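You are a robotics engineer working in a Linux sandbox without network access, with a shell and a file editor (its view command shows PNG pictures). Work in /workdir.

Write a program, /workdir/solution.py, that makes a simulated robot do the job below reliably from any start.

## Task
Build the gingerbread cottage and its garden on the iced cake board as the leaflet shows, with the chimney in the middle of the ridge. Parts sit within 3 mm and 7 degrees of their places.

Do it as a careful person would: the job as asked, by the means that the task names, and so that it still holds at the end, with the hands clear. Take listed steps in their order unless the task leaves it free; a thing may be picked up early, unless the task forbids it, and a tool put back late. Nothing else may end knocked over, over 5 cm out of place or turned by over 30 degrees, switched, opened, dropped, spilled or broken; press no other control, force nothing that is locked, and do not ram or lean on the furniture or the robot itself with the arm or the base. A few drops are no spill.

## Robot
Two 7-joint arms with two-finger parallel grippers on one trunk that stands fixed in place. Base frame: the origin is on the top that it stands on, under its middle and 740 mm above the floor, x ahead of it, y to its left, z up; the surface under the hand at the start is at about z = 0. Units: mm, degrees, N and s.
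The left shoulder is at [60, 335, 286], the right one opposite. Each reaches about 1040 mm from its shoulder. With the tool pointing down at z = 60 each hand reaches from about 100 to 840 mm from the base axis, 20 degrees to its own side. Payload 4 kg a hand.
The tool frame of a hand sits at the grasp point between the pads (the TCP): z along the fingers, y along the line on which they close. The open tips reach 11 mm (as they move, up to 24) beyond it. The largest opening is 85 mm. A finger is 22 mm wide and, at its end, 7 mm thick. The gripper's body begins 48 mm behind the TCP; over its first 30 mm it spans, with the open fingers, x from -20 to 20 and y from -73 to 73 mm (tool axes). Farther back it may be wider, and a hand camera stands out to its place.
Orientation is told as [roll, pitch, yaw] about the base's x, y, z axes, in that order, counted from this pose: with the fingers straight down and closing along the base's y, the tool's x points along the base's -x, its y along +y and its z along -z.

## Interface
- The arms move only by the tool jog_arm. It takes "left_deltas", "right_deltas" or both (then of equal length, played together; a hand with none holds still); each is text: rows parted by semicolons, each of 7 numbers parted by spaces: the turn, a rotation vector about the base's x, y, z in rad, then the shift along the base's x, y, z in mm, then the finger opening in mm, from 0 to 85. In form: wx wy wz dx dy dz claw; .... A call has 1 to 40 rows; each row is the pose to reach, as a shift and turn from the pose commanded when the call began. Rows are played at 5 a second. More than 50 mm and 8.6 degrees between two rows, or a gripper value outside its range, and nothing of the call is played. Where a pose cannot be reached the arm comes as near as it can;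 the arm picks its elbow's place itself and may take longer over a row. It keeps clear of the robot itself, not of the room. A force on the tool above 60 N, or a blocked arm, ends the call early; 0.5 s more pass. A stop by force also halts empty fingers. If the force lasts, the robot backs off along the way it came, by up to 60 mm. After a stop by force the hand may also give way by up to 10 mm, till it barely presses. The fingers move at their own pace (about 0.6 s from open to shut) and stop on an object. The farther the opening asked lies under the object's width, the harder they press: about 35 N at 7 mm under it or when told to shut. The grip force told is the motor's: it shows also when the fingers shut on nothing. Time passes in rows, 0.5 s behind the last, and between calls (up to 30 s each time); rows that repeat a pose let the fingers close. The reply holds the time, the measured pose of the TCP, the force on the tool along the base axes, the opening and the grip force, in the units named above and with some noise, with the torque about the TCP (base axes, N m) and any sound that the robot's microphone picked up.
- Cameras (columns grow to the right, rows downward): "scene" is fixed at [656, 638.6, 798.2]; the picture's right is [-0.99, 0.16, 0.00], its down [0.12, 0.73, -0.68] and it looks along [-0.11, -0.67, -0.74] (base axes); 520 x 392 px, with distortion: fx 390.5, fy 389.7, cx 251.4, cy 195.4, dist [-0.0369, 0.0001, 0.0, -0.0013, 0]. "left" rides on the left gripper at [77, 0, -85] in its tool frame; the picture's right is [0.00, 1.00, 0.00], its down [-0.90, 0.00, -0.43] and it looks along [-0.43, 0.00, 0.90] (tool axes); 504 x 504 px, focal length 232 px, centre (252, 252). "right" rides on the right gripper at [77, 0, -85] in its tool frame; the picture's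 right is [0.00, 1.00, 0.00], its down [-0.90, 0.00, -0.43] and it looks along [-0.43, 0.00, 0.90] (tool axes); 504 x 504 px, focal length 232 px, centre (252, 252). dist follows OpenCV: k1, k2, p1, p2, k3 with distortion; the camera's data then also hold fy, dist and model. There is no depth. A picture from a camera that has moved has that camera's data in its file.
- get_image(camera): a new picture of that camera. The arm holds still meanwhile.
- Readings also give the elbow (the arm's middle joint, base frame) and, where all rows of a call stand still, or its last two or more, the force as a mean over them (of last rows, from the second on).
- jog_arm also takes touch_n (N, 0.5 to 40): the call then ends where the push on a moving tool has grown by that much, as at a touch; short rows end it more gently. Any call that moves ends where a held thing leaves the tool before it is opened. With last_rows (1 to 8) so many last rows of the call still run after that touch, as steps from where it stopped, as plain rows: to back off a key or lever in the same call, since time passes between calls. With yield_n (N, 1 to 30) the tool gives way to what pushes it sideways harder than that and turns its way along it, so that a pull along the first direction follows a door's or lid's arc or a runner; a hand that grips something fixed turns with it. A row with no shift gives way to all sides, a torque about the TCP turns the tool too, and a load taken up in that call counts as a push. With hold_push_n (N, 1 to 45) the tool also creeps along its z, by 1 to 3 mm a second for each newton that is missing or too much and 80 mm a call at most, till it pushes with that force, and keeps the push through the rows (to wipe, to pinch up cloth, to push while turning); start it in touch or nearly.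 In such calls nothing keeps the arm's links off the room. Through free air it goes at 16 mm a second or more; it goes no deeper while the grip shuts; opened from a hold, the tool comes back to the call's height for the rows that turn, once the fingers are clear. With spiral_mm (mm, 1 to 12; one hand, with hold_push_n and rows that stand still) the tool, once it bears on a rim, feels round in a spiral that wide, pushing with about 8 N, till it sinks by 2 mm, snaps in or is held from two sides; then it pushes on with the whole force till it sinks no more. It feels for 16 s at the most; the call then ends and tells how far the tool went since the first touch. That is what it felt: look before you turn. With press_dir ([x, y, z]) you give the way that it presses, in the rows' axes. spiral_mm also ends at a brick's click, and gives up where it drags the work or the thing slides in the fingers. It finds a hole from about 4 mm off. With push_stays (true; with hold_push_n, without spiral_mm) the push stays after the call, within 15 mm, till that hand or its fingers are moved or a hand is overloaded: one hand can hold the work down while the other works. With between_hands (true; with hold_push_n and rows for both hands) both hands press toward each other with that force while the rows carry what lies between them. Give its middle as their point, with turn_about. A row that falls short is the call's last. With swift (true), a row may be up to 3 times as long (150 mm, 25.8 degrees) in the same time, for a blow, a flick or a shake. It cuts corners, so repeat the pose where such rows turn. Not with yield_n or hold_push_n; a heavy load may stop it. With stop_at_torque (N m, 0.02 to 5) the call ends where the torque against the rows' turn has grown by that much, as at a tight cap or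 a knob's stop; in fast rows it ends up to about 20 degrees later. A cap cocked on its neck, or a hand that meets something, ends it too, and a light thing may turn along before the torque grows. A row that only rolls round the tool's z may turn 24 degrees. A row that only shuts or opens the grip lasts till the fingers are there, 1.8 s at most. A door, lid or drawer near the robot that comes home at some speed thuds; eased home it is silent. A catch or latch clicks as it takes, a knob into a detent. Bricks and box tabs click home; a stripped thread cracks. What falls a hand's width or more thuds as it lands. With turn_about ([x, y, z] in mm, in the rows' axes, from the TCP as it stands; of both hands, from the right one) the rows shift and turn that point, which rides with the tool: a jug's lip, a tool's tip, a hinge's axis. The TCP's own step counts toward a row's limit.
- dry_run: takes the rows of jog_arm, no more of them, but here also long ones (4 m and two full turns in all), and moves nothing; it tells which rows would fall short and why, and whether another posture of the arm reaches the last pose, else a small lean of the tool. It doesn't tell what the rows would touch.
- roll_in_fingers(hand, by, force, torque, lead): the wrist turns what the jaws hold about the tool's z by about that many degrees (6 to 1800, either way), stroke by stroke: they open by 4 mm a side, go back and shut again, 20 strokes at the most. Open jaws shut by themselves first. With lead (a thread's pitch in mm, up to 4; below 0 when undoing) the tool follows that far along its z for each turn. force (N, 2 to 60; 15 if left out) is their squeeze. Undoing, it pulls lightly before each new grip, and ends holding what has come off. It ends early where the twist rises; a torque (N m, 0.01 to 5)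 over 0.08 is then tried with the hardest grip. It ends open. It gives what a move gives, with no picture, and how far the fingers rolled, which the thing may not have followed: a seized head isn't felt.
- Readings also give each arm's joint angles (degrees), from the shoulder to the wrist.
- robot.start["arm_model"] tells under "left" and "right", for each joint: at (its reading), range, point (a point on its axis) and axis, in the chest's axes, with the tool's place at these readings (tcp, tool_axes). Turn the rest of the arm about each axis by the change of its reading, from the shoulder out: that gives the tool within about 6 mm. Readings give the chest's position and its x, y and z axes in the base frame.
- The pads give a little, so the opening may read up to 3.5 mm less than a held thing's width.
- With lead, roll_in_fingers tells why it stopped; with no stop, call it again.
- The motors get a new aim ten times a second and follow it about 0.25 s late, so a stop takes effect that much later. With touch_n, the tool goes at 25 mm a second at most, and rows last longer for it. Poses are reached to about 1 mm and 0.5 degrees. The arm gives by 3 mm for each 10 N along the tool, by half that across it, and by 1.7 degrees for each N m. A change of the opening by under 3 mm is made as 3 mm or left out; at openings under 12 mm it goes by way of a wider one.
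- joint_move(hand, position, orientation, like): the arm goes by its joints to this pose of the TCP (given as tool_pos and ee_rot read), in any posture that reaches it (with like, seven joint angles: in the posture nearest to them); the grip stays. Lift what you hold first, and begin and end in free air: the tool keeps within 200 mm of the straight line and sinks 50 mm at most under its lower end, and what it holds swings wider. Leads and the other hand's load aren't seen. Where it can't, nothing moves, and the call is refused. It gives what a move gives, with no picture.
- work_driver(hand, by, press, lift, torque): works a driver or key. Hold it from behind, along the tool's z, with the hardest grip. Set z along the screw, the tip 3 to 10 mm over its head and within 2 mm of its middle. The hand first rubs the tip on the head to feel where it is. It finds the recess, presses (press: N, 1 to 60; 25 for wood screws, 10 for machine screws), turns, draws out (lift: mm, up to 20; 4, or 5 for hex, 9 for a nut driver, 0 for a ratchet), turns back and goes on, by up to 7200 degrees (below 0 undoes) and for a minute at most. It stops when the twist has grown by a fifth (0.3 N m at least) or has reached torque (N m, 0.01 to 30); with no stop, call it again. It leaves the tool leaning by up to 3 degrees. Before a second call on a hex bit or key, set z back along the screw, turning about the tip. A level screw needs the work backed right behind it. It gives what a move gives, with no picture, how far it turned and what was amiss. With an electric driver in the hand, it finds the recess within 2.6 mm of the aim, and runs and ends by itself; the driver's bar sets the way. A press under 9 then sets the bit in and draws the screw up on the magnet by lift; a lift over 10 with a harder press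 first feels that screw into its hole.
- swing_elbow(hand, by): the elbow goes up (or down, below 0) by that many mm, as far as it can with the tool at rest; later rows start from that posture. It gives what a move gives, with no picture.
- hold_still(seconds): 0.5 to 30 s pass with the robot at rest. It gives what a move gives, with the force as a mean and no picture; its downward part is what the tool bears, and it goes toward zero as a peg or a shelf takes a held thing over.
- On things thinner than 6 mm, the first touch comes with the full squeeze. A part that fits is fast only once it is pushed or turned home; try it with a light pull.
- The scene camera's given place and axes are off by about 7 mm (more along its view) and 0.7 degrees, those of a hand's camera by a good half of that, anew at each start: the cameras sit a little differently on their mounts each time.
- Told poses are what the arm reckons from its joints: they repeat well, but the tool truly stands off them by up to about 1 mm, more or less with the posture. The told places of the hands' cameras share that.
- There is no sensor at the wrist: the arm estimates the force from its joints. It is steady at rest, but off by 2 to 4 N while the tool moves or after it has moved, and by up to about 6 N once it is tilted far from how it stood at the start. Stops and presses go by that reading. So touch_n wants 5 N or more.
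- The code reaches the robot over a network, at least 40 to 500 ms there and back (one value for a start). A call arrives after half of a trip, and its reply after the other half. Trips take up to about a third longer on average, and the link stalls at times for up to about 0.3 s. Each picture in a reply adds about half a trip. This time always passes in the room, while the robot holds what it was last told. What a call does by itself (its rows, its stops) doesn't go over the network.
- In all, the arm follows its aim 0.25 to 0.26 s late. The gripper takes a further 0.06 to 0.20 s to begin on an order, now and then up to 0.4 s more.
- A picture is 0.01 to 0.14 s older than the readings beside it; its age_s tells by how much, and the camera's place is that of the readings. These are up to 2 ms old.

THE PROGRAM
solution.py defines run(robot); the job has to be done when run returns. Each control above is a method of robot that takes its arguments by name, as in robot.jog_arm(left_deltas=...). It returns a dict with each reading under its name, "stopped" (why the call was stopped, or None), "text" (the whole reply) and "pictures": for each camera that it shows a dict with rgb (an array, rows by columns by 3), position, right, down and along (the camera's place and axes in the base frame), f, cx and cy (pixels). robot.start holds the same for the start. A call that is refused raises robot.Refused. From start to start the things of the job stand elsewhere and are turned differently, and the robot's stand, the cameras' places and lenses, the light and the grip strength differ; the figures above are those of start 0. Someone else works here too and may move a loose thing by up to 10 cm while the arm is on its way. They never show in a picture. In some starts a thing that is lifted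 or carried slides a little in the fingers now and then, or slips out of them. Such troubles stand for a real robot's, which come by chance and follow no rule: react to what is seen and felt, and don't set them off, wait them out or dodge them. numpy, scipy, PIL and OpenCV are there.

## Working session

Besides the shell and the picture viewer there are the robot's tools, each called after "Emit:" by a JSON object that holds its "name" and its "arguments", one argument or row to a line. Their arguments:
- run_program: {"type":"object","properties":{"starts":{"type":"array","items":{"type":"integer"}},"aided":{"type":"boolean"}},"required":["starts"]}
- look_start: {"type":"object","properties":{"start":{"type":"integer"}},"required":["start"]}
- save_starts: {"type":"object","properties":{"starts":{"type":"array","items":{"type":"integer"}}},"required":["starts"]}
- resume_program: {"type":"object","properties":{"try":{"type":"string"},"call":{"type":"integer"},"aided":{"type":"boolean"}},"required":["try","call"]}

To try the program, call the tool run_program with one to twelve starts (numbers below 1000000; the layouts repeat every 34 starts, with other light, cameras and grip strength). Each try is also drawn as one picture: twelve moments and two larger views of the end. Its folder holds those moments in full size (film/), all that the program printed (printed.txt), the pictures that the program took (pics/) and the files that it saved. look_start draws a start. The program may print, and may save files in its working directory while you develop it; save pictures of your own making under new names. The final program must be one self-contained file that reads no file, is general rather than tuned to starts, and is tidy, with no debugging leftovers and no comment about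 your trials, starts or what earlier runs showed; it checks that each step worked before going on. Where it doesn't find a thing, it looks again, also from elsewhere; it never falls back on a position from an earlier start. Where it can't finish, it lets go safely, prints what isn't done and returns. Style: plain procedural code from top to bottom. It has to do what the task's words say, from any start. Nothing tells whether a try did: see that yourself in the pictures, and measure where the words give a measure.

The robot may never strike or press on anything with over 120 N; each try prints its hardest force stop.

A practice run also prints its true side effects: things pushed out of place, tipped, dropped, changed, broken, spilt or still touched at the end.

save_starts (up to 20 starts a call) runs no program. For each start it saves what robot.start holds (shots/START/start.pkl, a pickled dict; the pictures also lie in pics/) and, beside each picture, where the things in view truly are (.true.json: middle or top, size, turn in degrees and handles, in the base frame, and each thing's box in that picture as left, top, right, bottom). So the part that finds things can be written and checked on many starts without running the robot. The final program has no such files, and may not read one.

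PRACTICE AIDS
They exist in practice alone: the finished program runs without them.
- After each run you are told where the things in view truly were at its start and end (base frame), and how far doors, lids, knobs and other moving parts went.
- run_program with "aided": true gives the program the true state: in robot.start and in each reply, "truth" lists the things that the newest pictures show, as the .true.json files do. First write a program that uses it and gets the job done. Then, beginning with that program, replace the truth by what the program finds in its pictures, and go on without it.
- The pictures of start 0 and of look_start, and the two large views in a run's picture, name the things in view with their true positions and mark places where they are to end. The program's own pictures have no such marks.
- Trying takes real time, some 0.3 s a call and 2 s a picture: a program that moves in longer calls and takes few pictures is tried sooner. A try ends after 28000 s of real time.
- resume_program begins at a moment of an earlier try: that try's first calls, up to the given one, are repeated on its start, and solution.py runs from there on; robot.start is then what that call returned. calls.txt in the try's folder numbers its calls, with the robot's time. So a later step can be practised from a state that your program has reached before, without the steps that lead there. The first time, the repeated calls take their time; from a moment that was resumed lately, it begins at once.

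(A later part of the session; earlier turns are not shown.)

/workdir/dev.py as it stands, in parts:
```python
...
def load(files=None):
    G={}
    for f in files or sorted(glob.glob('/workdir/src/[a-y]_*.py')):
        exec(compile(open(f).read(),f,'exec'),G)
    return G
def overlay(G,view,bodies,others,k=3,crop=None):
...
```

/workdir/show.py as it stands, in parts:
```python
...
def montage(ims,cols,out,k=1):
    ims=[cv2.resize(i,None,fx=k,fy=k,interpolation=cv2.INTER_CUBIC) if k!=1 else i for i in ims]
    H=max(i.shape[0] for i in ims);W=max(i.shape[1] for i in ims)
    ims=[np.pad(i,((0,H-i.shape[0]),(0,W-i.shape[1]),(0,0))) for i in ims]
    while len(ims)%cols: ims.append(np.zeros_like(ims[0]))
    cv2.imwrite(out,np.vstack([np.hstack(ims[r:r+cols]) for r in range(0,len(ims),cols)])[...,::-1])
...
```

```bash
cd /workdir && cat src/c_vision.py src/e_find.py
```

```text
# ---------------------------------------------------------------- seeing

# Hues as (red - green, green - blue, brightness); an edge is sought along the difference of its two sides.
HUES = {'brown': (70, 45, 0), 'green': (-65, 75, 0), 'red': (130, 0, 0), 'wood': (40, 62, 0),
        'rail': (38, 40, 0), 'icing': (0, 0, 0), 'mat': (0, 0, 0), 'snow': (0, 0, 110)}
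OUTLINED = ('brown', 'green', 'red', 'snow', 'rail')


def view_of(picture, correction=np.eye(4)):
    """A picture with its camera's pose and its colours split into hues."""
    pose = shift(*picture['position'])
    pose[:3, :3] = Rotation.from_matrix(np.array([picture[k] for k in ('right', 'down', 'along')]).T).as_matrix()
    red, green, blue = np.moveaxis(picture['rgb'].astype(np.float32), 2, 0)
    return dict(told=pose, pose=pose @ correction, rgb=picture['rgb'], hues=np.dstack([red - green, green - blue, blue]),
                focal=np.array([picture['f'], picture.get('fy', picture['f'])]),
                centre=np.array([picture['cx'], picture['cy']]), bulge=picture.get('dist', [0.0])[0], hand=[])


def project(view, points):
    local = apply(inv(view['pose']), points)
    flat = local[..., :2] / np.maximum(local[..., 2:], 1.0)
    spread = np.minimum((flat ** 2).sum(-1, keepdims=True), 2.0)
    return flat * (1 + view['bulge'] * spread) * view['focal'] + view['centre'], local[..., 2]


def rays(view, pixels):
    flat = (np.asarray(pixels, float) - view['centre']) / view['focal']
    flat = flat / (1 + view['bulge'] * (flat ** 2).sum(-1, keepdims=True))
    return np.c_[flat, np.ones(len(flat))] @ view['pose'][:3, :3].T


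def within(view, pixels, margin=2):
    rows, columns = view['rgb'].shape[:2]
    return ((pixels > margin) & (pixels < (columns - 1 - margin, rows - 1 - margin))).all(-1)


def sample(image, pixels):
    flat = pixels.reshape(-1, 2).astype(np.float32)
    padded = np.pad(flat, ((0, -len(flat) % 500 + 500), (0, 0))).reshape(-1, 500, 2)
    values = cv2.remap(image, padded, None, cv2.INTER_LINEAR, borderMode=cv2.BORDER_REPLICATE)
    return values.reshape(padded.size // 2, -1)[:len(flat)].reshape(pixels.shape[:-1] + image.shape[2:])


def cast(bodies, origin, directions):
    """For each ray the depth, the body's number and the colour of the first thing that it meets."""
    depth = np.full(len(directions), np.inf)
    owner = np.full(len(directions), -1)
    colour = np.full(len(directions), 'none', dtype='U5')
    units = directions / norm(directions, axis=1, keepdims=True)
    for number, body in enumerate(bodies):
        for solid in (solid for solid in body['prisms'] if solid['colour'] != 'lens'):
            pose = body['pose'] @ solid['at']
            middle = apply(pose, (solid['low'] + solid['high']) / 2) - origin
            near = np.flatnonzero(middle @ middle - (units @ middle) ** 2 < norm(solid['high'] - solid['low']) ** 2 / 4)
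            if not len(near):
                continue
            start = (origin - pose[:3, 3]) @ pose[:3, :3]
            way = directions[near] @ pose[:3, :3] + 1e-9
            first, second = (solid['low'] - start) / way, (solid['high'] - start) / way
            enter = np.maximum(np.minimum(first, second).max(1), 0)
            leave = np.maximum(first, second).min(1)
            keep = (enter < leave) & (enter < depth[near])
            near, way, enter, leave = near[keep], way[keep][:, ::2], enter[keep], leave[keep]
            corner = solid['outline'] - start[::2]
            side = np.roll(corner, -1, 0) - corner
            cross = way[:, :1] * side[:, 1] - way[:, 1:] * side[:, 0] + 1e-12
            reach = (corner[:, 0] * side[:, 1] - corner[:, 1] * side[:, 0]) / cross
            share = (corner[:, 0] * way[:, 1:] - corner[:, 1] * way[:, :1]) / cross
            valid = (share >= 0) & (share <= 1) & (reach > enter[:, None] - 1e-4) & (reach < leave[:, None] + 1e-4)
            hit = np.where(inside(corner, way * enter[:, None]), enter, np.where(valid, reach, np.inf).min(1))
            better = hit < depth[near]
            depth[near[better]], owner[near[better]], colour[near[better]] = hit[better], number, solid['colour']
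    return depth, owner, colour


def outline_points(view, bodies, others):
    """Points of the bodies' outlines that the view shows against a different hue."""
    starts, ends, owners = [], [], []
    for number, body in enumerate(bodies):
        for solid in body['prisms']:
            if solid['colour'] in OUTLINED:
                starts.append(apply(body['pose'], solid['starts']))
                ends.append(apply(body['pose'], solid['ends']))
                owners += [number] * len(solid['starts'])
    starts, ends, owners = np.vstack(starts), np.vstack(ends), np.array(owners)
    (a, deep_a), (b, deep_b) = project(view, starts), project(view, ends)
    length = norm(b - a, axis=1)
    counts = np.where((deep_a > 20) & (deep_b > 20) & (length > 1.5), np.clip(length // 3, 1, 60), 0).astype(int)
    edge = np.repeat(np.arange(len(counts)), counts)
    share = (np.arange(len(edge)) - np.repeat(np.cumsum(counts) - counts, counts) + 0.5) / counts[edge]
    points = starts[edge] + share[:, None] * (ends - starts)[edge]
    pixels, deep = project(view, points)
    keep = within(view, pixels, 6)
    edge, points, pixels, deep = edge[keep], points[keep], pixels[keep], deep[keep]
    normals = (b - a)[edge][:, ::-1] * (1, -1) / length[edge, None]
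    probes = pixels[:, None] + np.array([-2.0, -0.25, 0.25, 2.0])[:, None] * normals[:, None]
    found = cast(bodies + others + view['hand'], view['pose'][:3, 3], rays(view, probes.reshape(-1, 2)))
    depth, owner, colour = (value.reshape(-1, 4) for value in found)
    hue = np.array([HUES.get(name, (np.nan,) * 3) for name in colour[:, 1:3].ravel()], float).reshape(-1, 2, 3)
    own = (owner[:, 1:3] == owners[edge, None]) & (abs(depth[:, 1:3] - deep[:, None]) < 3)
    own &= np.isin(colour[:, 1:3], OUTLINED)
    keep = own.any(1) & (colour[:, 0] == colour[:, 1]) & (colour[:, 2] == colour[:, 3])
    keep &= (norm(hue[:, 1] - hue[:, 0], axis=1) > 34) & (depth[:, 1:3].min(1) > deep - 3)
    outward = np.where(own[:, 0], 1.0, -1.0)[:, None]
    contrast = (hue[:, 0] - hue[:, 1]) * outward
    return points[keep], (normals * outward)[keep], contrast[keep]


def edge_offsets(view, pixels, normals, contrast, reach):
    """How far along each normal the picture shows the expected edge, and whether it shows one."""
    steps = np.arange(-reach - 1.0, reach + 1.01, 0.5)
    hues = sample(view['hues'], pixels[:, None] + steps[:, None] * normals[:, None])
    level = (hues * contrast[:, None]).sum(-1) / (contrast ** 2).sum(-1, keepdims=True)
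    drop = level[:, :-2] - level[:, 2:]
    drop = (drop[:, :-2] + 2 * drop[:, 1:-1] + drop[:, 2:]) / 4
    steps = steps[2:-2]
    peak = (drop[:, 1:-1] >= drop[:, :-2]) & (drop[:, 1:-1] > drop[:, 2:])
    best = 1 + (peak * drop[:, 1:-1] * np.exp(-0.5 * (steps[1:-1] / reach) ** 2)).argmax(1)
    rows = np.arange(len(best))
    before, top, after = drop[rows, best - 1], drop[rows, best], drop[rows, best + 1]
    fine = np.clip((after - before) / (4 * top - 2 * before - 2 * after + 1e-9), -0.5, 0.5)
    return steps[best] + 0.5 * fine, peak[rows, best - 1] & (top > 0.09)


def fit(views, bodies, others, slack, reaches=(4, 2.5, 2)):
    """Finds the change of pose that lays the bodies' outlines on the pictures' edges.

    slack holds the expected errors along and about the first body's axes. The result also holds the share of
    the outline that matches, the number of points on it and the remaining uncertainty."""
    first, bodies = bodies[0]['pose'], [dict(body) for body in bodies]
    moved, slack = np.zeros(7), np.r_[np.maximum(slack, 1e-4), 0.3]
    for reach in reaches:
        base = bodies[0]['pose']
        rows, misses, count = [], [], 0
        for view in views:
            points, normals, contrast = outline_points(view, bodies, others)
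            if not len(points):
                continue
            pixels = project(view, points)[0]
            offsets, seen = edge_offsets(view, pixels, normals, contrast, reach)
            local = apply(inv(base), points)
            slopes = [((project(view, apply(base @ twist(step), local))[0] - pixels) * normals).sum(1) / 0.01
                      for step in 0.01 * np.eye(6)]
            rows.append(np.c_[np.transpose(slopes), np.ones(len(points))][seen])
            misses.append(offsets[seen])
            count += len(points)
        if sum(map(len, misses)) < 8:
            return dict(change=np.eye(4), moved=np.zeros(6), match=0.0, count=count, doubt=slack[:6])
        rows, misses, step = np.vstack(rows), np.concatenate(misses), np.zeros(7)
        moved[6] = 0.0
        for width in np.geomspace(reach, max(reach / 5, 0.4), 6):
            weights = 1 / (1 + ((misses - rows @ step) / width) ** 2) ** 2
            information = (rows.T * weights) @ rows + np.diag(slack ** -2.0)
            step = np.linalg.solve(information, (rows.T * weights) @ misses - moved / slack ** 2)
        moved += step
        move(bodies, base @ twist(step[:6]) @ inv(base))
    return dict(change=bodies[0]['pose'] @ inv(first), moved=moved[:6], count=count,
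                match=(abs(misses - rows @ step) < 0.9).sum() / count, doubt=np.sqrt(np.diag(inv(information)))[:6])


def marks_of(bodies):
    """Points spread through the green and brown prisms, as the bodies stand."""
    marks = []
    for body in bodies:
        for solid in body['prisms']:
            if solid['colour'] in ('green', 'brown'):
                cells = [np.linspace(a, b, 2 * int((b - a) / 16 + 1) + 1)[1::2] for a, b in zip(solid['low'], solid['high'])]
                points = np.stack(np.meshgrid(*cells), -1).reshape(-1, 3)
                points = apply(body['pose'] @ solid['at'], points[inside(solid['outline'], points[:, ::2])])
                marks += [(solid['colour'], point) for point in points]
    return marks


def colour_mask(view, colour):
    red, green, blue = np.moveaxis(view['rgb'].astype(np.float32), 2, 0)
    warm, yellow = (red - green) / (red + green + blue + 30), (green - blue) / (red + green + blue + 30)
    if colour == 'green':
        return np.clip(np.minimum(-warm, yellow) / 0.08, 0, 1)
    return np.clip(np.minimum(warm - 0.06, warm - 0.75 * yellow) / 0.05, 0, 1) * (yellow > 0.3 * warm)


def search(views, bodies, height, step=4):
    """Where on the table the bodies, given about their origin, match the colours best: the score and the pose."""
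    marks = marks_of(bodies)
    border = int(max(norm(point[:2]) for _, point in marks) / step) + 2
    xs, ys = (np.arange(low - border * step, high + border * step, step) for low, high in ((150, 800), (-500, 500)))
    maps = {}
    for colour, level in {(colour, int(point[2] // 15)) for colour, point in marks}:
        grid = np.stack(np.meshgrid(xs, ys, [height + 15 * level + 6], indexing='ij'), -1)[:, :, 0]
        total, seen = 0.0, 0.0
        for view in views:
            pixels, deep = project(view, grid)
            shown = within(view, pixels) & (deep > 50)
            total, seen = total + shown * sample(colour_mask(view, colour), pixels), seen + shown
        evidence = (total / np.maximum(seen, 1)).astype(np.float32)
        maps[colour, level] = cv2.GaussianBlur(evidence, None, 4 / step) - cv2.GaussianBlur(evidence, None, 24 / step)
    best = (-np.inf, None)
    for yaw in range(0, 360, 2):
        offsets = np.rint(apply(turn(Z, yaw), [point for _, point in marks])[:, :2] / step).astype(int) + border
        score = sum(maps[colour, int(point[2] // 15)][i:i + len(xs) - 2 * border, j:j + len(ys) - 2 * border]
                    for (colour, point), (i, j) in zip(marks, offsets)) / len(marks)
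        i, j = np.unravel_index(score.argmax(), score.shape)
        if score[i, j] > best[0]:
            best = (score[i, j], shift(xs[i + border], ys[j + border], height) @ turn(Z, yaw))
    return best


# ---------------------------------------------------------------- finding things

def look(job, camera):
    """A new view. What a hand holds is brought up to date with it."""
    picture = job['robot'].get_image(camera=camera)['pictures'][camera]
    view = view_of(picture, job[camera]['correction'] if camera in HANDS else np.eye(4))
    for hand in HANDS:
        tool = view['told'] @ inv(job[hand]['mount']) if hand == camera else tool_pose(job['reply'], hand)
        job[hand]['tool'] = tool
        view['hand'].append(dict(pose=tool, prisms=gripper_prisms(job['reply'][hand + '_finger_gap'] + 1)))
        for part in job['parts']:
            if part['on'] == hand:
                part['pose'] = tool @ part['held']
    return view


def all_but(job, bodies):
    held = [part for part in job['parts'] if part['on'] in HANDS and not any(part is body for body in bodies)]
    return scenery(job, *bodies) + held


def group(job, name):
    """The board or the rack with the parts that stand on it."""
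    return [job[name]] + [part for part in job['parts'] if part['on'] == name]


def seek(job, name, views):
    """Looks for the board or the rack all over the table and tells whether it is there."""
    bodies = [dict(body, pose=inv(job[name]['pose']) @ body['pose']) for body in group(job, name)]
    score, pose = search(views, bodies, BOARD_TOP if name == 'board' else MAT_TOP)
    if score > 0.14:
        move(group(job, name), pose @ inv(job[name]['pose']))
    return score > 0.14


def align(job, name, view, slack=(3, 3, 0.8, 0.25, 0.25, 1), reaches=(5, 3, 2, 2)):
    """Fits the board or the rack to a hand's view and tells whether the picture agrees."""
    bodies = group(job, name)
    found = fit([view], bodies, all_but(job, bodies), slack, reaches)
    if found['match'] > 0.5 and found['count'] > 80:
        move(bodies, found['change'])
        return True
    return False


def level(job, name):
    """Takes out the small tilt and lift that fits leave in the board or the rack."""
    pose = job[name]['pose']
    flat = shift(pose[0, 3], pose[1, 3], BOARD_TOP if name == 'board' else MAT_TOP) @ turn(Z, heading(pose))
    move(group(job, name), flat @ inv(pose))


def locate(job, name, view, slack=(3, 3, 0.8, 0.25, 0.25, 1)):
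    """Like align, but looks for the board or the rack anew if it is no longer where it was."""
    level(job, name)
    if align(job, name, view, slack):
        return True
    wide = np.maximum(slack, (8, 8, 0, 0, 0, 2))
    return seek(job, name, [view, look(job, 'scene')]) and align(job, name, view, wide, (10, 7, 5, 3, 2, 2))


def calibrate(job, hand):
    """Finds how the camera sits on the hand, from views of the board with the hand turned different ways."""
    side = HANDS[hand]
    for _ in range(4):
        sightings = []
        for x, y, yaw in ((30, 80, 70), (-50, 70, 140), (0, 0, 205), (-20, 20, 270)):
            middle = job['board']['pose'][:2, 3]
            travel(job, hand, shift(middle[0] + x, middle[1] + side * y, 150) @ turn(Z, side * yaw) @ DOWN)
            view = look(job, hand)
            if locate(job, 'board', view, (6, 6, 4, 1, 1, 2)) and align(job, 'board', view, (6, 6, 4, 1, 1, 2), (2, 2)):
                sightings.append((view['told'], inv(view['pose']) @ job['board']['pose']))
        level(job, 'board')
        board = job['board']['pose']

        def misses(values):
            truly = board @ shift(*values[6:8]) @ turn(Z, values[8])
            errors = [untwist(inv(truly) @ told @ twist(values[:6]) @ seen) * (1, 1, 1, 1.5, 1.5, 3) for told, seen in sightings]
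            return np.r_[np.ravel(errors), values[:6] * (0.08, 0.08, 0.08, 0.6, 0.6, 0.6)]

        best = least_squares(misses, np.zeros(9))
        if len(sightings) == 4 and abs(best.fun).max() < 1.5:
            job[hand]['correction'] = twist(best.x[:6])
            move(group(job, 'board'), board @ shift(*best.x[6:8]) @ turn(Z, best.x[8]) @ inv(board))
            return
    raise RuntimeError('the board could not be seen steadily')
```

```bash
cd /workdir && cat src/d_motion.py src/f_plan.py src/g_task.py src/z_dev.py
```

```text
# ---------------------------------------------------------------- moving

HANDS = {'left': 1, 'right': -1}
DOWN = np.diag([-1.0, 1.0, -1.0, 1.0])
UPPER_ARM, FOREARM, WRIST = 421.0, 314.0, 309.5


def tool_pose(reply, hand):
    pose = shift(*reply[hand + '_tool_pos'])
    pose[:3, :3] = Rotation.from_euler('xyz', reply[hand + '_ee_rot'], degrees=True).as_matrix()
    return pose @ DOWN


def roll_of(tool, elbow):
    """The wrist's roll: the angle from the camera's side of the tool to the elbow's. It cannot pass through 0."""
    local = apply(inv(tool), elbow)
    return np.degrees(np.arctan2(local[..., 1], local[..., 0])) % 360


def posture(job, hand, tool):
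    """The room that the joints have left at this pose of the tool, in degrees, and the wrist's roll."""
    wrist = tool[:3, 3] - WRIST * tool[:3, 2]
    span = norm(wrist - job['shoulder'][hand])
    ahead = (wrist - job['shoulder'][hand]) / span
    along = (span ** 2 + UPPER_ARM ** 2 - FOREARM ** 2) / (2 * span)
    if along >= UPPER_ARM:
        return -90.0, 180.0
    outward = np.cross(Z, ahead) / norm(np.cross(Z, ahead))
    swivel = np.arange(-30, 61, 10.0)
    bulge = np.outer(np.cos(np.radians(swivel)), np.cross(ahead, outward))
    bulge += np.outer(np.sin(np.radians(swivel)), HANDS[hand] * outward)
    elbows = job['shoulder'][hand] + along * ahead + np.sqrt(UPPER_ARM ** 2 - along ** 2) * bulge
    bend = np.degrees(np.arccos((span ** 2 - UPPER_ARM ** 2 - FOREARM ** 2) / (2 * UPPER_ARM * FOREARM)))
    pitch = np.degrees(np.arccos(np.clip((wrist - elbows) @ tool[:3, 2] / FOREARM, -1, 1)))
    roll = roll_of(tool, elbows)
    room = np.minimum(np.minimum(117 - pitch, pitch - 8), (172 - abs(roll - 180)) / 2) - 0.15 * abs(swivel - 10)
    return min(room.max(), bend - 12, 145 - bend), roll[room.argmax()]


def line(a, b, spin=0.0, pace=35.0):
    """Poses from a to b that start and end softly and turn about the vertical by about spin."""
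    x, y, z, w = Rotation.from_matrix(b[:3, :3] @ a[:3, :3].T).as_quat()
    spin += (2 * np.degrees(np.arctan2(z, w)) - spin + 180) % 360 - 180
    rest = untwist(turn(Z, -spin) @ b @ inv(a))[3:]
    rows = int(max(norm(b[:3, 3] - a[:3, 3]) / pace, (abs(spin) + norm(rest)) / 6.5)) + 2
    poses = []
    for share in np.arange(1, rows + 1) / rows:
        share -= 0.28 * np.sin(2 * np.pi * share) / (2 * np.pi)
        pose = turn(Z, spin * share) @ turn(rest, share) @ a
        pose[:3, 3] = a[:3, 3] + share * (b[:3, 3] - a[:3, 3])
        poses.append(pose)
    return poses


def play(job, hand, poses, opening=None, **options):
    """Sends the hand through the poses and tells whether it got to the end of them."""
    arm = job[hand]
    arm['opening'] = opening or arm['opening']
    for first in range(0, len(poses), 40):
        rows = [np.r_[np.radians(untwist(pose @ inv(arm['aim']))[3:]), pose[:3, 3] - arm['aim'][:3, 3], arm['opening']]
                for pose in poses[first:first + 40]]
        text = '; '.join(' '.join('%.5f' % value for value in row) for row in rows)
        job['reply'] = job['robot'].jog_arm(**{hand + '_deltas': text}, **options)
        arm['aim'], tool = poses[first:first + 40][-1], tool_pose(job['reply'], hand)
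        if job['reply']['stopped'] or max(apart(tool, arm['aim'])) > 3:
            arm['aim'] = tool
            return False
    return True


def glide(job, hand, target, pace=20.0, **options):
    return play(job, hand, line(job[hand]['aim'], target, pace=pace) + [target], **options)


def set_fingers(job, hand, opening):
    play(job, hand, [job[hand]['aim']] * 2, opening)


def carried(job, hand):
    """The hand and what it holds, in the tool's frame."""
    bodies = [dict(pose=np.eye(4), prisms=gripper_prisms(job[hand]['opening']))]
    return bodies + [dict(pose=part['held'], prisms=part['prisms']) for part in job['parts'] if part['on'] == hand]


def scenery(job, *without):
    """All that stands still, but for the given bodies."""
    bodies = [job['rack'], job['board']] + [part for part in job['parts'] if part['on'] in ('rack', 'board', 'table')]
    return [body for body in bodies if not any(body is other for other in without)]


def route(job, hand, start, roll, target, movers, obstacles):
    """The lowest way up, across and down that keeps well clear of everything."""
    spin = posture(job, hand, target)[1] - roll
    for level in max(start[2, 3], target[2, 3]) + np.arange(0, 250, 15):
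        a, b = shift(z=level - start[2, 3]) @ start, shift(z=level - target[2, 3]) @ target
        across = line(a, b, spin)
        if clearance(movers, [a] + across, obstacles, 22) > 20:
            break
    return line(start, a) + across + line(b, target)


def travel(job, hand, target):
    """Takes the hand to the target over the top of things, once the other hand is out of its way."""
    other = 'right' if hand == 'left' else 'left'
    if not job[other]['parked']:
        park(job, other)
    start = job[hand]['aim']
    roll = roll_of(start, job['reply'][hand + '_elbow'])
    job[hand]['parked'] = False
    return play(job, hand, route(job, hand, start, roll, target, carried(job, hand), scenery(job)) + [target])


def rest_pose(hand):
    return shift(430, 500 * HANDS[hand], 280) @ turn(Z, 90 * HANDS[hand]) @ DOWN


def reset_posture(job, hand):
    """Goes to the hand's resting place by the joints, so that the elbow ends up and a little outward."""
    rest = rest_pose(hand)
    job['reply'] = job['robot'].joint_move(hand=hand, position=rest[:3, 3].tolist(), orientation=[0, 0, 90 * HANDS[hand]],
                                           like=[-35, 25, -30, 90, 15, 75, 100])
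    job[hand].update(aim=tool_pose(job['reply'], hand) if job['reply']['stopped'] else rest, parked=True)


def park(job, hand):
    start = job[hand]['aim']
    roll = roll_of(start, job['reply'][hand + '_elbow'])
    play(job, hand, route(job, hand, start, roll, rest_pose(hand), carried(job, hand), scenery(job)))
    reset_posture(job, hand)


# ---------------------------------------------------------------- choosing a hand and a grip

def grips_of(part):
    """The ways to hold a part: the tool's pose in the part's frame, the width between the pads and a cost."""
    kind, ways = part['kind'], []
    if kind == 'chimney':
        ways += [(yaw, tilt, height, 32 if yaw % 180 else 24, (3 if yaw % 180 else 0) + (height - 27) / 2)
                 for yaw in (0, 90, 180, 270) for tilt in (0, 20, -20) for height in (27, 37)]
        ways += [(yaw, tilt, 31, 32 if yaw % 180 else 24, 0)
                 for yaw in (0, 90, 180, 270) for tilt in (35, -35, 45, -45, 55, -55, 70, -70, 90, -90)]
    else:
        ways += [(yaw, tilt, KINDS[kind][2] + 9 + abs(tilt) / 9, THICK, 0)
                 for yaw in (0, 180) for tilt in (0, 12, -12, 24, -24, 36, -36)]
    if kind == 'cat':
        ways += [(yaw, tilt, 44, 26, 0) for yaw in (90, 270) for tilt in (0, 15, -15)]
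    return [(shift(z=height) @ turn(Z, yaw) @ turn(Y, tilt) @ shift(z=14.5 if abs(tilt) < 30 or width == THICK else 20) @ DOWN,
             width, cost + abs(tilt) / 4) for yaw, tilt, height, width, cost in ways]


def goals_of(kind, place):
    """The poses on the board at which a part may be let go, each with a cost."""
    if kind == 'roof slab':
        return [(on_roof(np.sign(place[0, 3]), lean), (33 - lean) / 1.5) for lean in (33, 25, 17)]
    return [(place, 0.0), (place @ HALF, 0.0)]


def hover_height(kind):
    """How far above its place a part hangs clear of what will guide it."""
    return {'door gable': 66, 'window gable': 66, 'upper tree half': 74, 'roof slab': 22, 'chimney': 18}.get(kind, 16)


def make_plan(job, parts, base, goals, hover):
    """The best way to bring one of the parts to one of the goals, which are given in the frame of the body base."""
    options = []
    for part in parts:
        for grip, width, grip_cost in grips_of(part):
            for goal, goal_cost in goals:
                take, leave = part['pose'] @ grip, base['pose'] @ goal @ grip
                if max(take[2, 2], leave[2, 2]) > -0.4:
                    continue
                for hand in HANDS:
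                    ends = [take, shift(z=70) @ take, leave, shift(z=hover + 50) @ leave]
                    room = min(posture(job, hand, tool)[0] for tool in ends)
                    rival = rest_pose('right' if hand == 'left' else 'left')[:2, 3]
                    apartness = min(norm(tool[:2, 3] - WRIST * share * tool[:2, 2] - rival) for tool in ends for share in (0, 1))
                    if room > 2 and apartness > 210:
                        cost = grip_cost + goal_cost + 60 / room + (3 if job[hand]['parked'] else 0)
                        cost += max(-HANDS[hand] * take[1, 3], 0) / 25
                        options.append(dict(cost=cost, hand=hand, part=part, grip=grip, width=width, base=base, goal=goal,
                                            hover=hover))
    best = None
    for option in sorted(options, key=lambda option: option['cost']):
        if best and option['cost'] > best['cost']:
            break
        hand = [dict(pose=np.eye(4), prisms=gripper_prisms(option['width'] + 7))]
        ends = [option['part']['pose'] @ option['grip'], base['pose'] @ option['goal'] @ option['grip']]
        gap = clearance(hand, [shift(z=z) @ tool for tool in ends for z in (0, 25, 50)], scenery(job, option['part']), 12)
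        option['cost'] += 60 / max(gap, 0.01) - 5
        if gap > 2 and (not best or option['cost'] < best['cost']):
            best = option
    return best


def stops_for(job, part):
    """Free places in the rack's frame where a part can wait: between rails, or on the mat for the chimney."""
    if part['kind'] == 'chimney':
        lying = inv(shift(part['pose'][0, 3], part['pose'][1, 3], dots_of([part])[:, 2].min())) @ part['pose']
        stops = [shift(x, y) @ turn(Z, yaw) @ lying for x in (40, 120) for y in (370, -370) for yaw in range(0, 360, 30)]
    else:
        stops = [other['home'] @ flip for other in job['parts'] for flip in (np.eye(4), HALF)
                 if other['kind'] != 'chimney' and KINDS[other['kind']][1] >= 120]
    others = [body for body in scenery(job, part) if body is not job['rack']]
    return [stop for stop in stops if distance(others, apply(job['rack']['pose'] @ stop @ inv(part['pose']), dots_of([part])), 15) == 15]


def plan_by_way_of_rack(job, part, goals, hover):
    """A plan that sets the part down where it can be taken again for one of the goals."""
    stops = []
    for stop in stops_for(job, part):
        waiting = dict(part, pose=job['rack']['pose'] @ stop)
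        later = dict(job, parts=[waiting if other is part else other for other in job['parts']])
        plan = make_plan(later, [waiting], job['board'], goals, hover)
        if plan:
            stops.append((stop, plan['cost']))
    return make_plan(job, [part], job['rack'], stops, 18)


# ---------------------------------------------------------------- taking and placing

def top_of(body):
    return dots_of([body])[:, 2].max()


def refit(job, part, views, slack, reaches=(4, 2.5, 2)):
    """Fits one part by itself and tells whether the pictures agree."""
    found = fit(views, [part], all_but(job, [part]), slack, reaches)
    if found['match'] > 0.45 and found['count'] > 15:
        move([part], found['change'])
        return True
    return False


def squeeze(job, hand, width):
    """Shuts the fingers just enough for a light hold, for gingerbread breaks under a full one."""
    for under in (0.5, 0.55, 0.6, 0.65, 0.7, 0.7, 0.75) if width == THICK else (0.3, 0.6, 0.9, 1.2, 1.5, 1.8, 2.2, 2.6):
        set_fingers(job, hand, width - under)
        if job['reply'][hand + '_grasp_force'] > 2.2:
            return True
        set_fingers(job, hand, width + 7)
    return False


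def take(job, plan):
    hand, part, grip = plan['hand'], plan['part'], plan['grip']
    job[hand]['opening'] = plan['width'] + 7
    rise = shift(z=top_of(part) + 50 - (part['pose'] @ grip)[2, 3])
    aside = shift(y=35) if plan['width'] == THICK else np.eye(4)
    travel(job, hand, shift(z=15) @ rise @ part['pose'] @ grip @ aside)
    view = look(job, hand)
    if part['on'] in ('rack', 'board') and not locate(job, part['on'], view):
        return False
    if not refit(job, part, [view], (2, 1, 0.3, 1.5, 0.5, 0.7)):
        return False
    glide(job, hand, rise @ part['pose'] @ grip)
    if not glide(job, hand, part['pose'] @ grip, touch_n=10) or not squeeze(job, hand, plan['width']):
        glide(job, hand, rise @ part['pose'] @ grip)
        return False
    slip = untwist(grip_error(job, plan))
    part.update(on=hand, held=inv(twist(slip * (1, 0, 1, 0, 1, 0))) @ inv(grip))
    look(job, hand)
    return glide(job, hand, shift(z=20) @ job[hand]['aim'], pace=8)


def grip_error(job, plan):
    return inv(plan['part']['pose'] @ plan['grip']) @ tool_pose(job['reply'], plan['hand'])


def put(job, plan):
    hand, part = plan['hand'], plan['part']
    name = 'board' if plan['base'] is job['board'] else 'rack'
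    hover = shift(z=plan['hover'])
    for _ in range(4):
        target = hover @ plan['base']['pose'] @ plan['goal'] @ inv(part['held'])
        travel(job, hand, target)
        view = look(job, hand)
        if not locate(job, name, view):
            continue
        if refit(job, part, [view], (1, 0.7, 1, 0.5, 0.7, 0.3)):
            part['held'] = inv(job[hand]['tool']) @ part['pose']
        seat = plan['base']['pose'] @ plan['goal'] @ inv(part['held'])
        if max(apart(hover @ seat, target)) < 6:
            break
    else:
        return False
    glide(job, hand, hover @ seat)
    glide(job, hand, shift(z=0.8 if part['kind'] == 'roof slab' else 0.2) @ seat, pace=5, touch_n=9)
    view = look(job, hand)
    refit(job, part, [view], (1, 0.7, 1, 0.5, 0.7, 0.3))
    let_go(job, plan, name)
    return True


def let_go(job, plan, name):
    hand, part = plan['hand'], plan['part']
    part.update(on=name, pose=plan['base']['pose'] @ plan['goal'])
    if part['kind'] == 'roof slab' and name == 'board':
        side = np.sign(plan['goal'][0, 3])
        edge = (0, THICK / 2, 88)
        sink = apply(job['board']['pose'] @ on_roof(side, 35), edge) - apply(part['pose'], edge)
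        opening = 14 + max(norm(sink) / 4 - 1, 0)
        set_fingers(job, hand, opening)
        back = shift(*(-part['pose'][:3, 1] * (opening - THICK) / 2 + sink + 6 * part['pose'][:3, 2]))
        glide(job, hand, back @ job[hand]['aim'], pace=4)
        glide(job, hand, shift(*(25 * part['pose'][:3, 2])) @ job[hand]['aim'], pace=4)
        part['pose'] = job['board']['pose'] @ on_roof(side)
    else:
        set_fingers(job, hand, plan['width'] + 7)
    tips = job[hand]['aim'][2, 3] - 30
    glide(job, hand, shift(z=max(top_of(part) + 15 - tips, 15)) @ job[hand]['aim'], pace=10)


def inspect(job, plan):
    hand, part = plan['hand'], plan['part']
    name = part['on']
    spots = [shift(z=z) @ job[hand]['aim'] @ shift(y=y) for z in (30, 60, 0) for y in (50, -50)]
    spots = [spot for spot in spots if posture(job, hand, spot)[0] > 2 and clearance(carried(job, hand), [spot], scenery(job), 22) > 20]
    if spots:
        travel(job, hand, spots[0])
    view = look(job, hand)
    return locate(job, name, view) and refit(job, part, [view], (1.5, 1, 1.5, 3, 1, 1))


def start_job(robot):
    rack, parts = rack_and_parts()
    job = dict(robot=robot, reply=robot.start, rack=rack, parts=parts, shoulder={},
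               board=dict(pose=np.eye(4), prisms=board_prisms()))
    for hand in HANDS:
        tool = tool_pose(robot.start, hand)
        job[hand] = dict(aim=tool, opening=14.0, parked=False, correction=np.eye(4),
                         mount=inv(tool) @ view_of(robot.start['pictures'][hand])['told'])
        job['shoulder'][hand] = np.add(robot.start['chest position'], robot.start['arm_model'][hand]['point'][1])
    return job


def run(robot):
    job = start_job(robot)
    views = [view_of(picture) for picture in robot.start['pictures'].values()]
    for hand in HANDS:
        reset_posture(job, hand)
    views.append(look(job, 'scene'))
    seek(job, 'board', views)
    seek(job, 'rack', views)
    for hand in ('right', 'left'):
        calibrate(job, hand)
    for hand in ('left', 'right'):
        travel(job, hand, job['rack']['pose'] @ shift(130, 200 * HANDS[hand], 200) @ turn(Z, 90 * HANDS[hand]) @ DOWN)
        level(job, 'rack')
        align(job, 'rack', look(job, hand), (8, 8, 0.8, 0.25, 0.25, 2), (9, 6, 4, 2.5, 2))
    for kind, place in STEPS:
        if kind == 'chimney':
            find_chimney(job)
        for attempt in range(4):
            free = [part for part in job['parts'] if part['kind'] == kind and part['on'] != 'board']
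            if not free:
                break
            goals, hover = goals_of(kind, place), hover_height(kind)
            plan = make_plan(job, free, job['board'], goals, hover) or plan_by_way_of_rack(job, free[0], goals, hover)
            if not take(job, plan):
                continue
            if not put(job, plan):
                raise RuntimeError('put')
            inspect(job, plan)
            if plan['base'] is job['board']:
                break
    for hand in HANDS:
        park(job, hand)


# ================================================================ DEV HARNESS
import pickle, time, traceback
LOG = open('log.txt', 'w')
REC = dict(views=[], fits=[], truth=[])
DEV = dict(job=None, calls=0, t0=time.time())
np.set_printoptions(precision=2, suppress=True, linewidth=200)
def say(*a):
    print(DEV['calls'], *a, file=LOG, flush=True)
def nm(b):
    return b.get('kind') or ('board' if b is DEV['job']['board'] or b['prisms'] is DEV['job']['board']['prisms'] else 'rack')
def true_of(part):
    T = [t for t in DEV.get('truth', []) if part['kind'].split()[-1] in t['name'] and part['kind'].split()[0] in t['name']]
    d = dots_of([dict(part, pose=np.eye(4))]); c = apply(part['pose'], (d.min(0) + d.max(0)) / 2)
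    if not T: return 'unseen'
    t = min(T, key=lambda t: norm(t['centre'] - c))
    e = (t['centre'] - c) @ part['pose'][:3, :3]
    return 'true-est %s yaw %.0f tilt %s' % (e.round(1), (t['yaw'] - heading(part['pose']) + 90) % 180 - 90, t['tilt'])
class Proxy:
    def __init__(s, r): s.r = r; s.start = r.start; s.Refused = r.Refused
    def __getattr__(s, n):
        def f(**k):
            DEV['calls'] += 1
            try: r = getattr(s.r, n)(**k)
            except s.r.Refused as e:
                say('REFUSED', n, e); raise
            if 'truth' in r:
                DEV['truth'] = r['truth']; REC['truth'].append((DEV['calls'], r['truth']))
            if r.get('stopped'): say('  STOPPED', n, r['stopped'], r.get('left_force'), r.get('right_force'))
            if r.get('heard'): say('  HEARD', r['heard'])
            if n == 'jog_arm':
                for h in HANDS:
                    j = r[h + '_joint angles']
                    if h + '_deltas' in k and (j[1] < 6 or max(abs(j[0]), abs(j[2]), abs(j[4]), abs(j[6])) > 170 or abs(j[5]) > 115): say('  JOINTS', h, j)
                    if h + '_deltas' in k and DEV['job'] and any(p['on'] == h for p in DEV['job']['parts']) and r[h + '_grasp_force'] < 2: say('  LOWGRIP', r[h + '_grasp_force'], r[h + '_finger_gap'])
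            return r
        return f
def hook(name, show):
    f = globals()[name]
    def g(*a, **k):
        r = f(*a, **k); show(r, *a, **k); return r
    globals()[name] = g
def slim(b): return {k: v for k, v in b.items() if k != 'prisms'} | dict(name=nm(b))
def on_look(v, job, cam):
    v['id'] = len(REC['views'])
    REC['views'].append(dict(call=DEV['calls'], cam=cam, view={k: x for k, x in v.items() if k not in ('hues', 'hand')}, tools={h: job[h]['tool'] for h in HANDS},
        gaps={h: job['reply'][h + '_finger_gap'] for h in HANDS}, bodies=[slim(b) for b in [job['rack'], job['board']] + job['parts']], truth=DEV.get('truth')))
    for p in job['parts']:
        if p['on'] in HANDS: say('  view', v['id'], 'held', p['kind'], true_of(p), 'F', job['reply'][p['on'] + '_grasp_force'])
def on_fit(r, views, bodies, others, slack, reaches=None):
    REC['fits'].append(dict(views=[v.get('id') for v in views], bodies=[slim(b) for b in bodies], others=[slim(b) for b in others], slack=slack, reaches=reaches, result=r))
    b = bodies[0]
    say('  fit', len(REC['fits']) - 1, 'v', [v.get('id') for v in views], nm(b), 'm %.2f n %d' % (r['match'], r['count']), r['moved'], true_of(dict(b, pose=r['change'] @ b['pose'])) if 'kind' in b else '')
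def on_plan(r, job, parts, base, goals, hover):
    if job is DEV['job']: say('PLAN', parts[0]['kind'], r and (r['hand'], nm(base), 'tilt %.0f w %s cost %.0f' % (np.degrees(np.arccos(-r['grip'][2, 2])), r['width'], r['cost'])), 't', job['reply']['t'], 'real %.0f' % (time.time() - DEV['t0']))
hook('start_job', lambda j, r: DEV.update(job=j))
hook('look', on_look); hook('fit', on_fit); hook('make_plan', on_plan)
hook('search', lambda r, *a, **k: say('  SEARCH', round(float(r[0]), 2), r[1][:2, 3], round(heading(r[1]))))
hook('calibrate', lambda r, job, h: say('CALIB', h, untwist(job[h]['correction'])))
hook('set_fingers', lambda r, job, h, o: o < 32 and o not in (14, 31) and say('  fingers', round(o, 2), job['reply'][h + '_finger_gap'], job['reply'][h + '_grasp_force']))
hook('take', lambda r, job, plan: say(' TAKE', r))
hook('put', lambda r, job, plan: say(' PUT', r))
hook('inspect', lambda r, job, plan: say(' INSPECT', r, 'off', untwist(inv(plan['base']['pose'] @ (on_roof(np.sign(plan['goal'][0, 3])) if plan['part']['kind'] == 'roof slab' and plan['base'] is job['board'] else plan['goal'])) @ plan['part']['pose'])))
if 'find_chimney' not in globals():
    def find_chimney(job):
        for hand, u, v, yaw in (('right', 170, -250, -180), ('left', 170, 0, 180), ('left', 170, 300, 180)):
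            travel(job, hand, job['rack']['pose'] @ shift(u, v, 250) @ turn(Z, yaw) @ DOWN); look(job, hand)
        look(job, 'scene')
        c = [t for _, T in REC['truth'] for t in T if 'chim' in t['name']][-1]
        P = shift(*c['centre']) @ turn(Z, c['yaw']) @ (turn(Y, 90) if c['tilt'] > 45 else np.eye(4)) @ shift(z=-20)
        job['parts'].append(dict(kind='chimney', pose=P, prisms=CHIMNEY, on='table'))
real_run = run
def run(robot):
    try: real_run(Proxy(robot))
    except Exception: say(traceback.format_exc())
    finally:
        say('END real %.0f' % (time.time() - DEV['t0']))
        for c in ('scene', 'left', 'right'):
            r = robot.get_image(camera=c)
            if 'truth' in r: REC['truth'].append((-1, r['truth']))
        pickle.dump(REC, open('rec.pkl', 'wb'))
```

```bash
cd /workdir && cat dev.py show.py lib_truth.py; ls runs runs/011_start2 runs/011_start2/pics | head -60; cat runs/011_start2/log.txt | head -50; cat tmp/he.py
```

```text
import glob,pickle,sys,time,os
def load(files=None):
    G={}
    for f in files or sorted(glob.glob('/workdir/src/[a-y]_*.py')):
        exec(compile(open(f).read(),f,'exec'),G)
    return G
def overlay(G,view,bodies,others,k=3,crop=None):
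    import cv2,numpy as np
    im=cv2.resize(view['rgb'],None,fx=k,fy=k,interpolation=cv2.INTER_CUBIC)
    pts,n,c=G['outline_points'](view,bodies,others)
    if len(pts):
        px=G['project'](view,pts)[0];off,seen=G['edge_offsets'](view,px,n,c,2)
        for p,d,s in zip(px,off,seen):
            q=((p+0.5)*k-0.5).round().astype(int)
            cv2.circle(im,tuple(q),1,(0,255,255) if s and abs(d)<0.8 else (255,0,255),-1)
    if crop: im=im[crop[1]*k:crop[3]*k,crop[0]*k:crop[2]*k]
    return im
import pickle,cv2,numpy as np,sys
def montage(ims,cols,out,k=1):
    ims=[cv2.resize(i,None,fx=k,fy=k,interpolation=cv2.INTER_CUBIC) if k!=1 else i for i in ims]
    H=max(i.shape[0] for i in ims);W=max(i.shape[1] for i in ims)
    ims=[np.pad(i,((0,H-i.shape[0]),(0,W-i.shape[1]),(0,0))) for i in ims]
    while len(ims)%cols: ims.append(np.zeros_like(ims[0]))
    cv2.imwrite(out,np.vstack([np.hstack(ims[r:r+cols]) for r in range(0,len(ims),cols)])[...,::-1])
if __name__=='__main__':
    S=pickle.load(open(sys.argv[1]+'/shots.pkl','rb'))
    idx=eval(sys.argv[2]);k=float(sys.argv[3]);cols=int(sys.argv[4])
    ims=[]
    for i in idx:
        im=S[i]['pic']['rgb'][:400].copy()
        cv2.putText(im,f"{i} {S[i]['tag']}",(2,10),0,0.35,(255,0,255),1);ims.append(im)
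    montage(ims,cols,sys.argv[5] if len(sys.argv)>5 else 'tmp/a.png',k)
import json,pickle,numpy as np,os
def truth(i):
    T={}
    for c in ['scene','left','right']:
        d=json.load(open(f'shots/{i}/pics/000_{c}.true.json'))
        for t in d['things']:
            T[(t['name'],tuple(t['centre']))]=t
    return list(T.values())
def start(i): return pickle.load(open(f'shots/{i}/start.pkl','rb'))
ALL=[i for i in range(34) if i!=31]
runs:
002_start1
004_start0
005_start0
006_start7
007_start7
008_start10
008_start7
009_start10
009_start2
010_start15
010_start2
011_start2

runs/011_start2:
calls.txt
film
film.png
log.txt
pics
printed.txt
rec.pkl
solution.py

runs/011_start2/pics:
000_left.json
000_left.png
000_right.json
000_right.png
000_scene.json
000_scene.png
004_scene.json
004_scene.png
007_right.json
007_right.png
008_scene.json
008_scene.png
010_right.json
010_right.png
011_scene.json
011_scene.png
013_right.json
013_right.png
014_scene.json
014_scene.png
016_right.json
016_right.png
017_scene.json
017_scene.png
020_right.json
020_right.png
021_scene.json
021_scene.png
023_right.json
023_right.png
024_scene.json
024_scene.png
026_right.json
026_right.png
027_scene.json
3   SEARCH 0.29 [510. -48.] 90
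3   SEARCH 0.29 [382. -56.] 0
5   fit 0 v [1] board m 0.40 n 907 [ 0.6   7.6   5.07 -0.35 -0.55  0.02] 
6   SEARCH 0.33 [510. -44.] 90
6   fit 1 v [1] board m 0.41 n 905 [-3.31  7.56  4.32  0.44 -0.03  0.22] 
8   fit 2 v [3] board m 0.32 n 828 [-1.08  3.04  3.43  0.27 -0.22  0.16] 
9   SEARCH 0.35 [510. -44.] 90
9   fit 3 v [3] board m 0.33 n 827 [-1.09  3.05  3.44  0.28 -0.2   0.17] 
11   fit 4 v [5] board m 0.43 n 907 [-3.32 -0.71  3.7  -0.31 -0.29  0.2 ] 
12   SEARCH 0.32 [510. -48.] 90
12   fit 5 v [5] board m 0.43 n 908 [ 0.68 -0.71  3.71 -0.3  -0.3   0.21] 
14   fit 6 v [7] board m 0.37 n 817 [-4.57  0.03  3.2   0.1   0.23  0.11] 
15   SEARCH 0.29 [510. -48.] 90
15   fit 7 v [7] board m 0.38 n 817 [-4.57  0.02  3.19  0.11  0.23  0.11] 
17   fit 8 v [9] board m 0.40 n 906 [ 0.42  7.45  4.83 -0.35 -0.57  0.05] 
18   SEARCH 0.33 [510. -44.] 90
18   fit 9 v [9] board m 0.41 n 904 [-3.38  7.5   3.95  0.39 -0.05  0.24] 
20   fit 10 v [11] board m 0.32 n 824 [-0.86  3.01  3.7   0.34 -0.19  0.22] 
21   SEARCH 0.35 [510. -44.] 90
21   fit 11 v [11] board m 0.32 n 823 [-0.85  3.02  3.69  0.34 -0.21  0.23] 
23   fit 12 v [13] board m 0.43 n 908 [-3.47 -0.61  3.87 -0.39 -0.19  0.18] 
24   SEARCH 0.31 [510. -48.] 90
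24   fit 13 v [13] board m 0.43 n 908 [ 0.53 -0.61  3.89 -0.37 -0.21  0.18] 
26   fit 14 v [15] board m 0.38 n 808 [-4.49 -0.35  2.43 -0.01  0.47 -0.04] 
27   SEARCH 0.29 [510. -48.] 90
27   fit 15 v [15] board m 0.38 n 808 [-4.47 -0.32  2.45 -0.01  0.46 -0.03] 
29   fit 16 v [17] board m 0.39 n 906 [ 0.33  7.85  4.89 -0.33 -0.64  0.06] 
30   SEARCH 0.33 [510. -44.] 90
30   fit 17 v [17] board m 0.42 n 903 [-3.31  7.96  4.1   0.39 -0.04  0.26] 
32   fit 18 v [19] board m 0.32 n 826 [-0.76  3.23  3.7   0.3  -0.23  0.24] 
33   SEARCH 0.35 [510. -44.] 90
33   fit 19 v [19] board m 0.33 n 825 [-0.75  3.25  3.64  0.28 -0.22  0.25] 
35   fit 20 v [21] board m 0.44 n 909 [-3.34 -0.64  3.95 -0.45 -0.17  0.18] 
36   SEARCH 0.31 [510. -48.] 90
36   fit 21 v [21] board m 0.44 n 909 [ 0.65 -0.65  3.94 -0.43 -0.17  0.18] 
38   fit 22 v [23] board m 0.37 n 810 [-4.66 -0.47  2.25  0.02  0.61 -0.08] 
39   SEARCH 0.28 [510. -48.] 90
39   fit 23 v [23] board m 0.37 n 809 [-4.65 -0.48  2.22  0.02  0.62 -0.09] 
41   fit 24 v [25] board m 0.39 n 907 [ 0.75  7.69  4.86 -0.27 -0.61  0.03] 
42   SEARCH 0.33 [510. -44.] 90
42   fit 25 v [25] board m 0.40 n 905 [-2.89  7.81  4.15  0.48 -0.09  0.26] 
44   fit 26 v [27] board m 0.31 n 823 [-0.94  3.19  3.44  0.23 -0.29  0.24] 
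45   SEARCH 0.35 [510. -44.] 90
45   fit 27 v [27] board m 0.32 n 824 [-0.95  3.18  3.49  0.25 -0.3   0.24] 
47   fit 28 v [29] board m 0.43 n 911 [-3.61 -0.86  3.85 -0.41 -0.28  0.2 ] 
48   SEARCH 0.32 [510. -48.] 90
48   fit 29 v [29] board m 0.43 n 911 [ 0.38 -0.86  3.83 -0.4  -0.28  0.2 ] 
50   fit 30 v [31] board m 0.39 n 817 [-4.44 -0.45  2.45  0.09  0.63 -0.14] 
51   SEARCH 0.29 [510. -48.] 90
51   fit 31 v [31] board m 0.39 n 816 [-4.44 -0.41  2.55  0.12  0.62 -0.12] 
import sys;sys.path.insert(0,'.');sys.path.insert(0,'tmp')
from bundle import *
def board():
    pr=[block((300,240,14),'icing',shift(z=-7))]+[prism(disc(7.8),0.1,'red',shift(0,-35-22*i,0)@FLAT) for i in range(4)]
    for x,y,L in[(-85,-98,80),(85,-98,80),(-112,0,30),(112,-30,30),(-112,80,30),(-48,-50,33)]:pr+=socket(shift(x,y),L,[(-L/2,L/2)])
    pr+=socket(shift(108,60),58,[(-29,-8),(8,29)])
    for x in(-40,40):pr+=socket(shift(x,45)@turn(Z,90),120,[(-32,32)])
    return pr
def tool(st,h):
    T=shift(*st[h+'_tool_pos']);T[:3,:3]=Rotation.from_euler('xyz',st[h+'_ee_rot'],degrees=True).as_matrix()@np.diag([-1,1,-1]);return T
for run,B0 in(('runs/009_start2',None),('runs/009_start10',None)):
  S=pickle.load(open(run+'/shots.pkl','rb'))
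  for h in('left','right'):
    D=[]
    for s in S:
        if s['tag']!='board' or s['cam']!=h:continue
        t=[t for t in s['r']['truth'] if 'board' in t['name']][0]
        B=shift(*t['centre'][:2],23)@turn(Z,t['yaw'])
        v=view_of(s['pic']);v['hand']=fingermask(v,20)
        b=dict(pose=B,prisms=board())
        r=fit([v],[b],[],[9,9,5,1,1,2],(10,8,6,4,2.5,2));r=fit([v],[b],[],[9,9,5,1,1,2],(2,2))
        D.append((v['told'],inv(v['told'])@b['pose'],B,tool(s['st'],h),r))
    D=[d for d in D if np.allclose(d[2],D[-1][2])];B=D[-1][2]
    def res(x,use):
        C=twist(x[:6]);Bp=B@shift(x[6],x[7])@turn(Z,x[8]);out=[]
        for i in use:
            c,m,_,T,r=D[i];M=c@C@m;p=apply(inv(Bp),T[:3,3])*[1,1,0]
            out.append(untwist(inv(Bp@shift(*p))@M@shift(*p)))
        return np.array(out)
    for use in (range(len(D)),[0,1,2] ,[3,4,5]):
        sol=least_squares(lambda x:np.r_[(res(x,use)*[1,1,1,2,2,2]).ravel(),x[:6]*[.1,.1,.1,.5,.5,.5]],np.zeros(9));print(run,h,list(use),sol.x)
        if len(use)>3:
            for d,e in zip(D,res(sol.x,use)):print(e,d[3][:3,3].round(),round(heading(d[3])),d[4]['match'].round(2),d[4]['count'])
    print('cam in tool',untwist(inv(CAM)@inv(D[0][3])@D[0][0]),untwist(inv(CAM)@inv(D[-1][3])@D[-1][0]))
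```

```bash
cd /workdir && cat >> dev.py <<'EOF'
def recload(run):
    return pickle.load(open(run+'/rec.pkl','rb'))
def review(G,R,i):
    """rebuild view i with hues and hand"""
    import numpy as np
    V=R['views'][i];v=dict(V['view'])
    r,g,b=np.moveaxis(v['rgb'].astype(np.float32),2,0);v['hues']=np.dstack([r-g,g-b,b])
    v['hand']=[dict(pose=V['tools'][h],prisms=G['gripper_prisms'](V['gaps'][h]+1)) for h in V['tools']]
    return v
def rebody(G,b):
    b=dict(b);n=b['name']
    if n=='board': b['prisms']=G.setdefault('_bp',None) or G['board_prisms']();G['_bp']=b['prisms']
    elif n=='rack': b['prisms']=G.setdefault('_rp',None) or G['rack_and_parts']()[0]['prisms'];G['_rp']=b['prisms']
    elif n=='chimney': b['prisms']=G['CHIMNEY']
    else: b['prisms']=[G['prism'](G['KINDS'][n][0],7.0,'brown')]
    return b
def showfit(G,R,k,zoom=2,crop=None,after=True):
    F=R['fits'][k];bs=[rebody(G,b) for b in F['bodies']];os_=[rebody(G,b) for b in F['others']]
    if after: G['move'](bs,F['result']['change'])
    return [overlay(G,review(G,R,i),bs,os_,zoom,crop) for i in F['views']]
EOF
cat > tmp/sf.py <<'EOF'
import sys;sys.path.insert(0,'/workdir')
from dev import *;from show import montage
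G=load();R=recload(sys.argv[1]);ks=eval(sys.argv[2]);z=int(sys.argv[3]) if len(sys.argv)>3 else 2
crop=eval(sys.argv[4]) if len(sys.argv)>4 else None
cols=int(sys.argv[5]) if len(sys.argv)>5 else 2
montage([im for k in ks for im in showfit(G,R,k,z,crop)],min(cols,len(ks)),'/workdir/tmp/a.png')
EOF
python3 tmp/sf.py runs/011_start2 "[0,2]" 2 "(0,0,504,400)"; python3 -c "
import pickle
R=pickle.load(open('runs/011_start2/rec.pkl','rb'))
for c,T in R['truth'][:4]: print(c,[(t['name'],t['centre'],t['yaw']) for t in T if 'board' in t['name'] or 'mat' in t['name'] or 'rack' in t['name']])
"
```

```text
1 [('iced cake board', [507.0, -63.0, 20.0], 91.0)]
2 [('iced cake board', [507.0, -63.0, 20.0], 91.0)]
3 [('iced cake board', [507.0, -63.0, 20.0], 91.0)]
4 [('iced cake board', [507.0, -63.0, 20.0], 91.0)]
```

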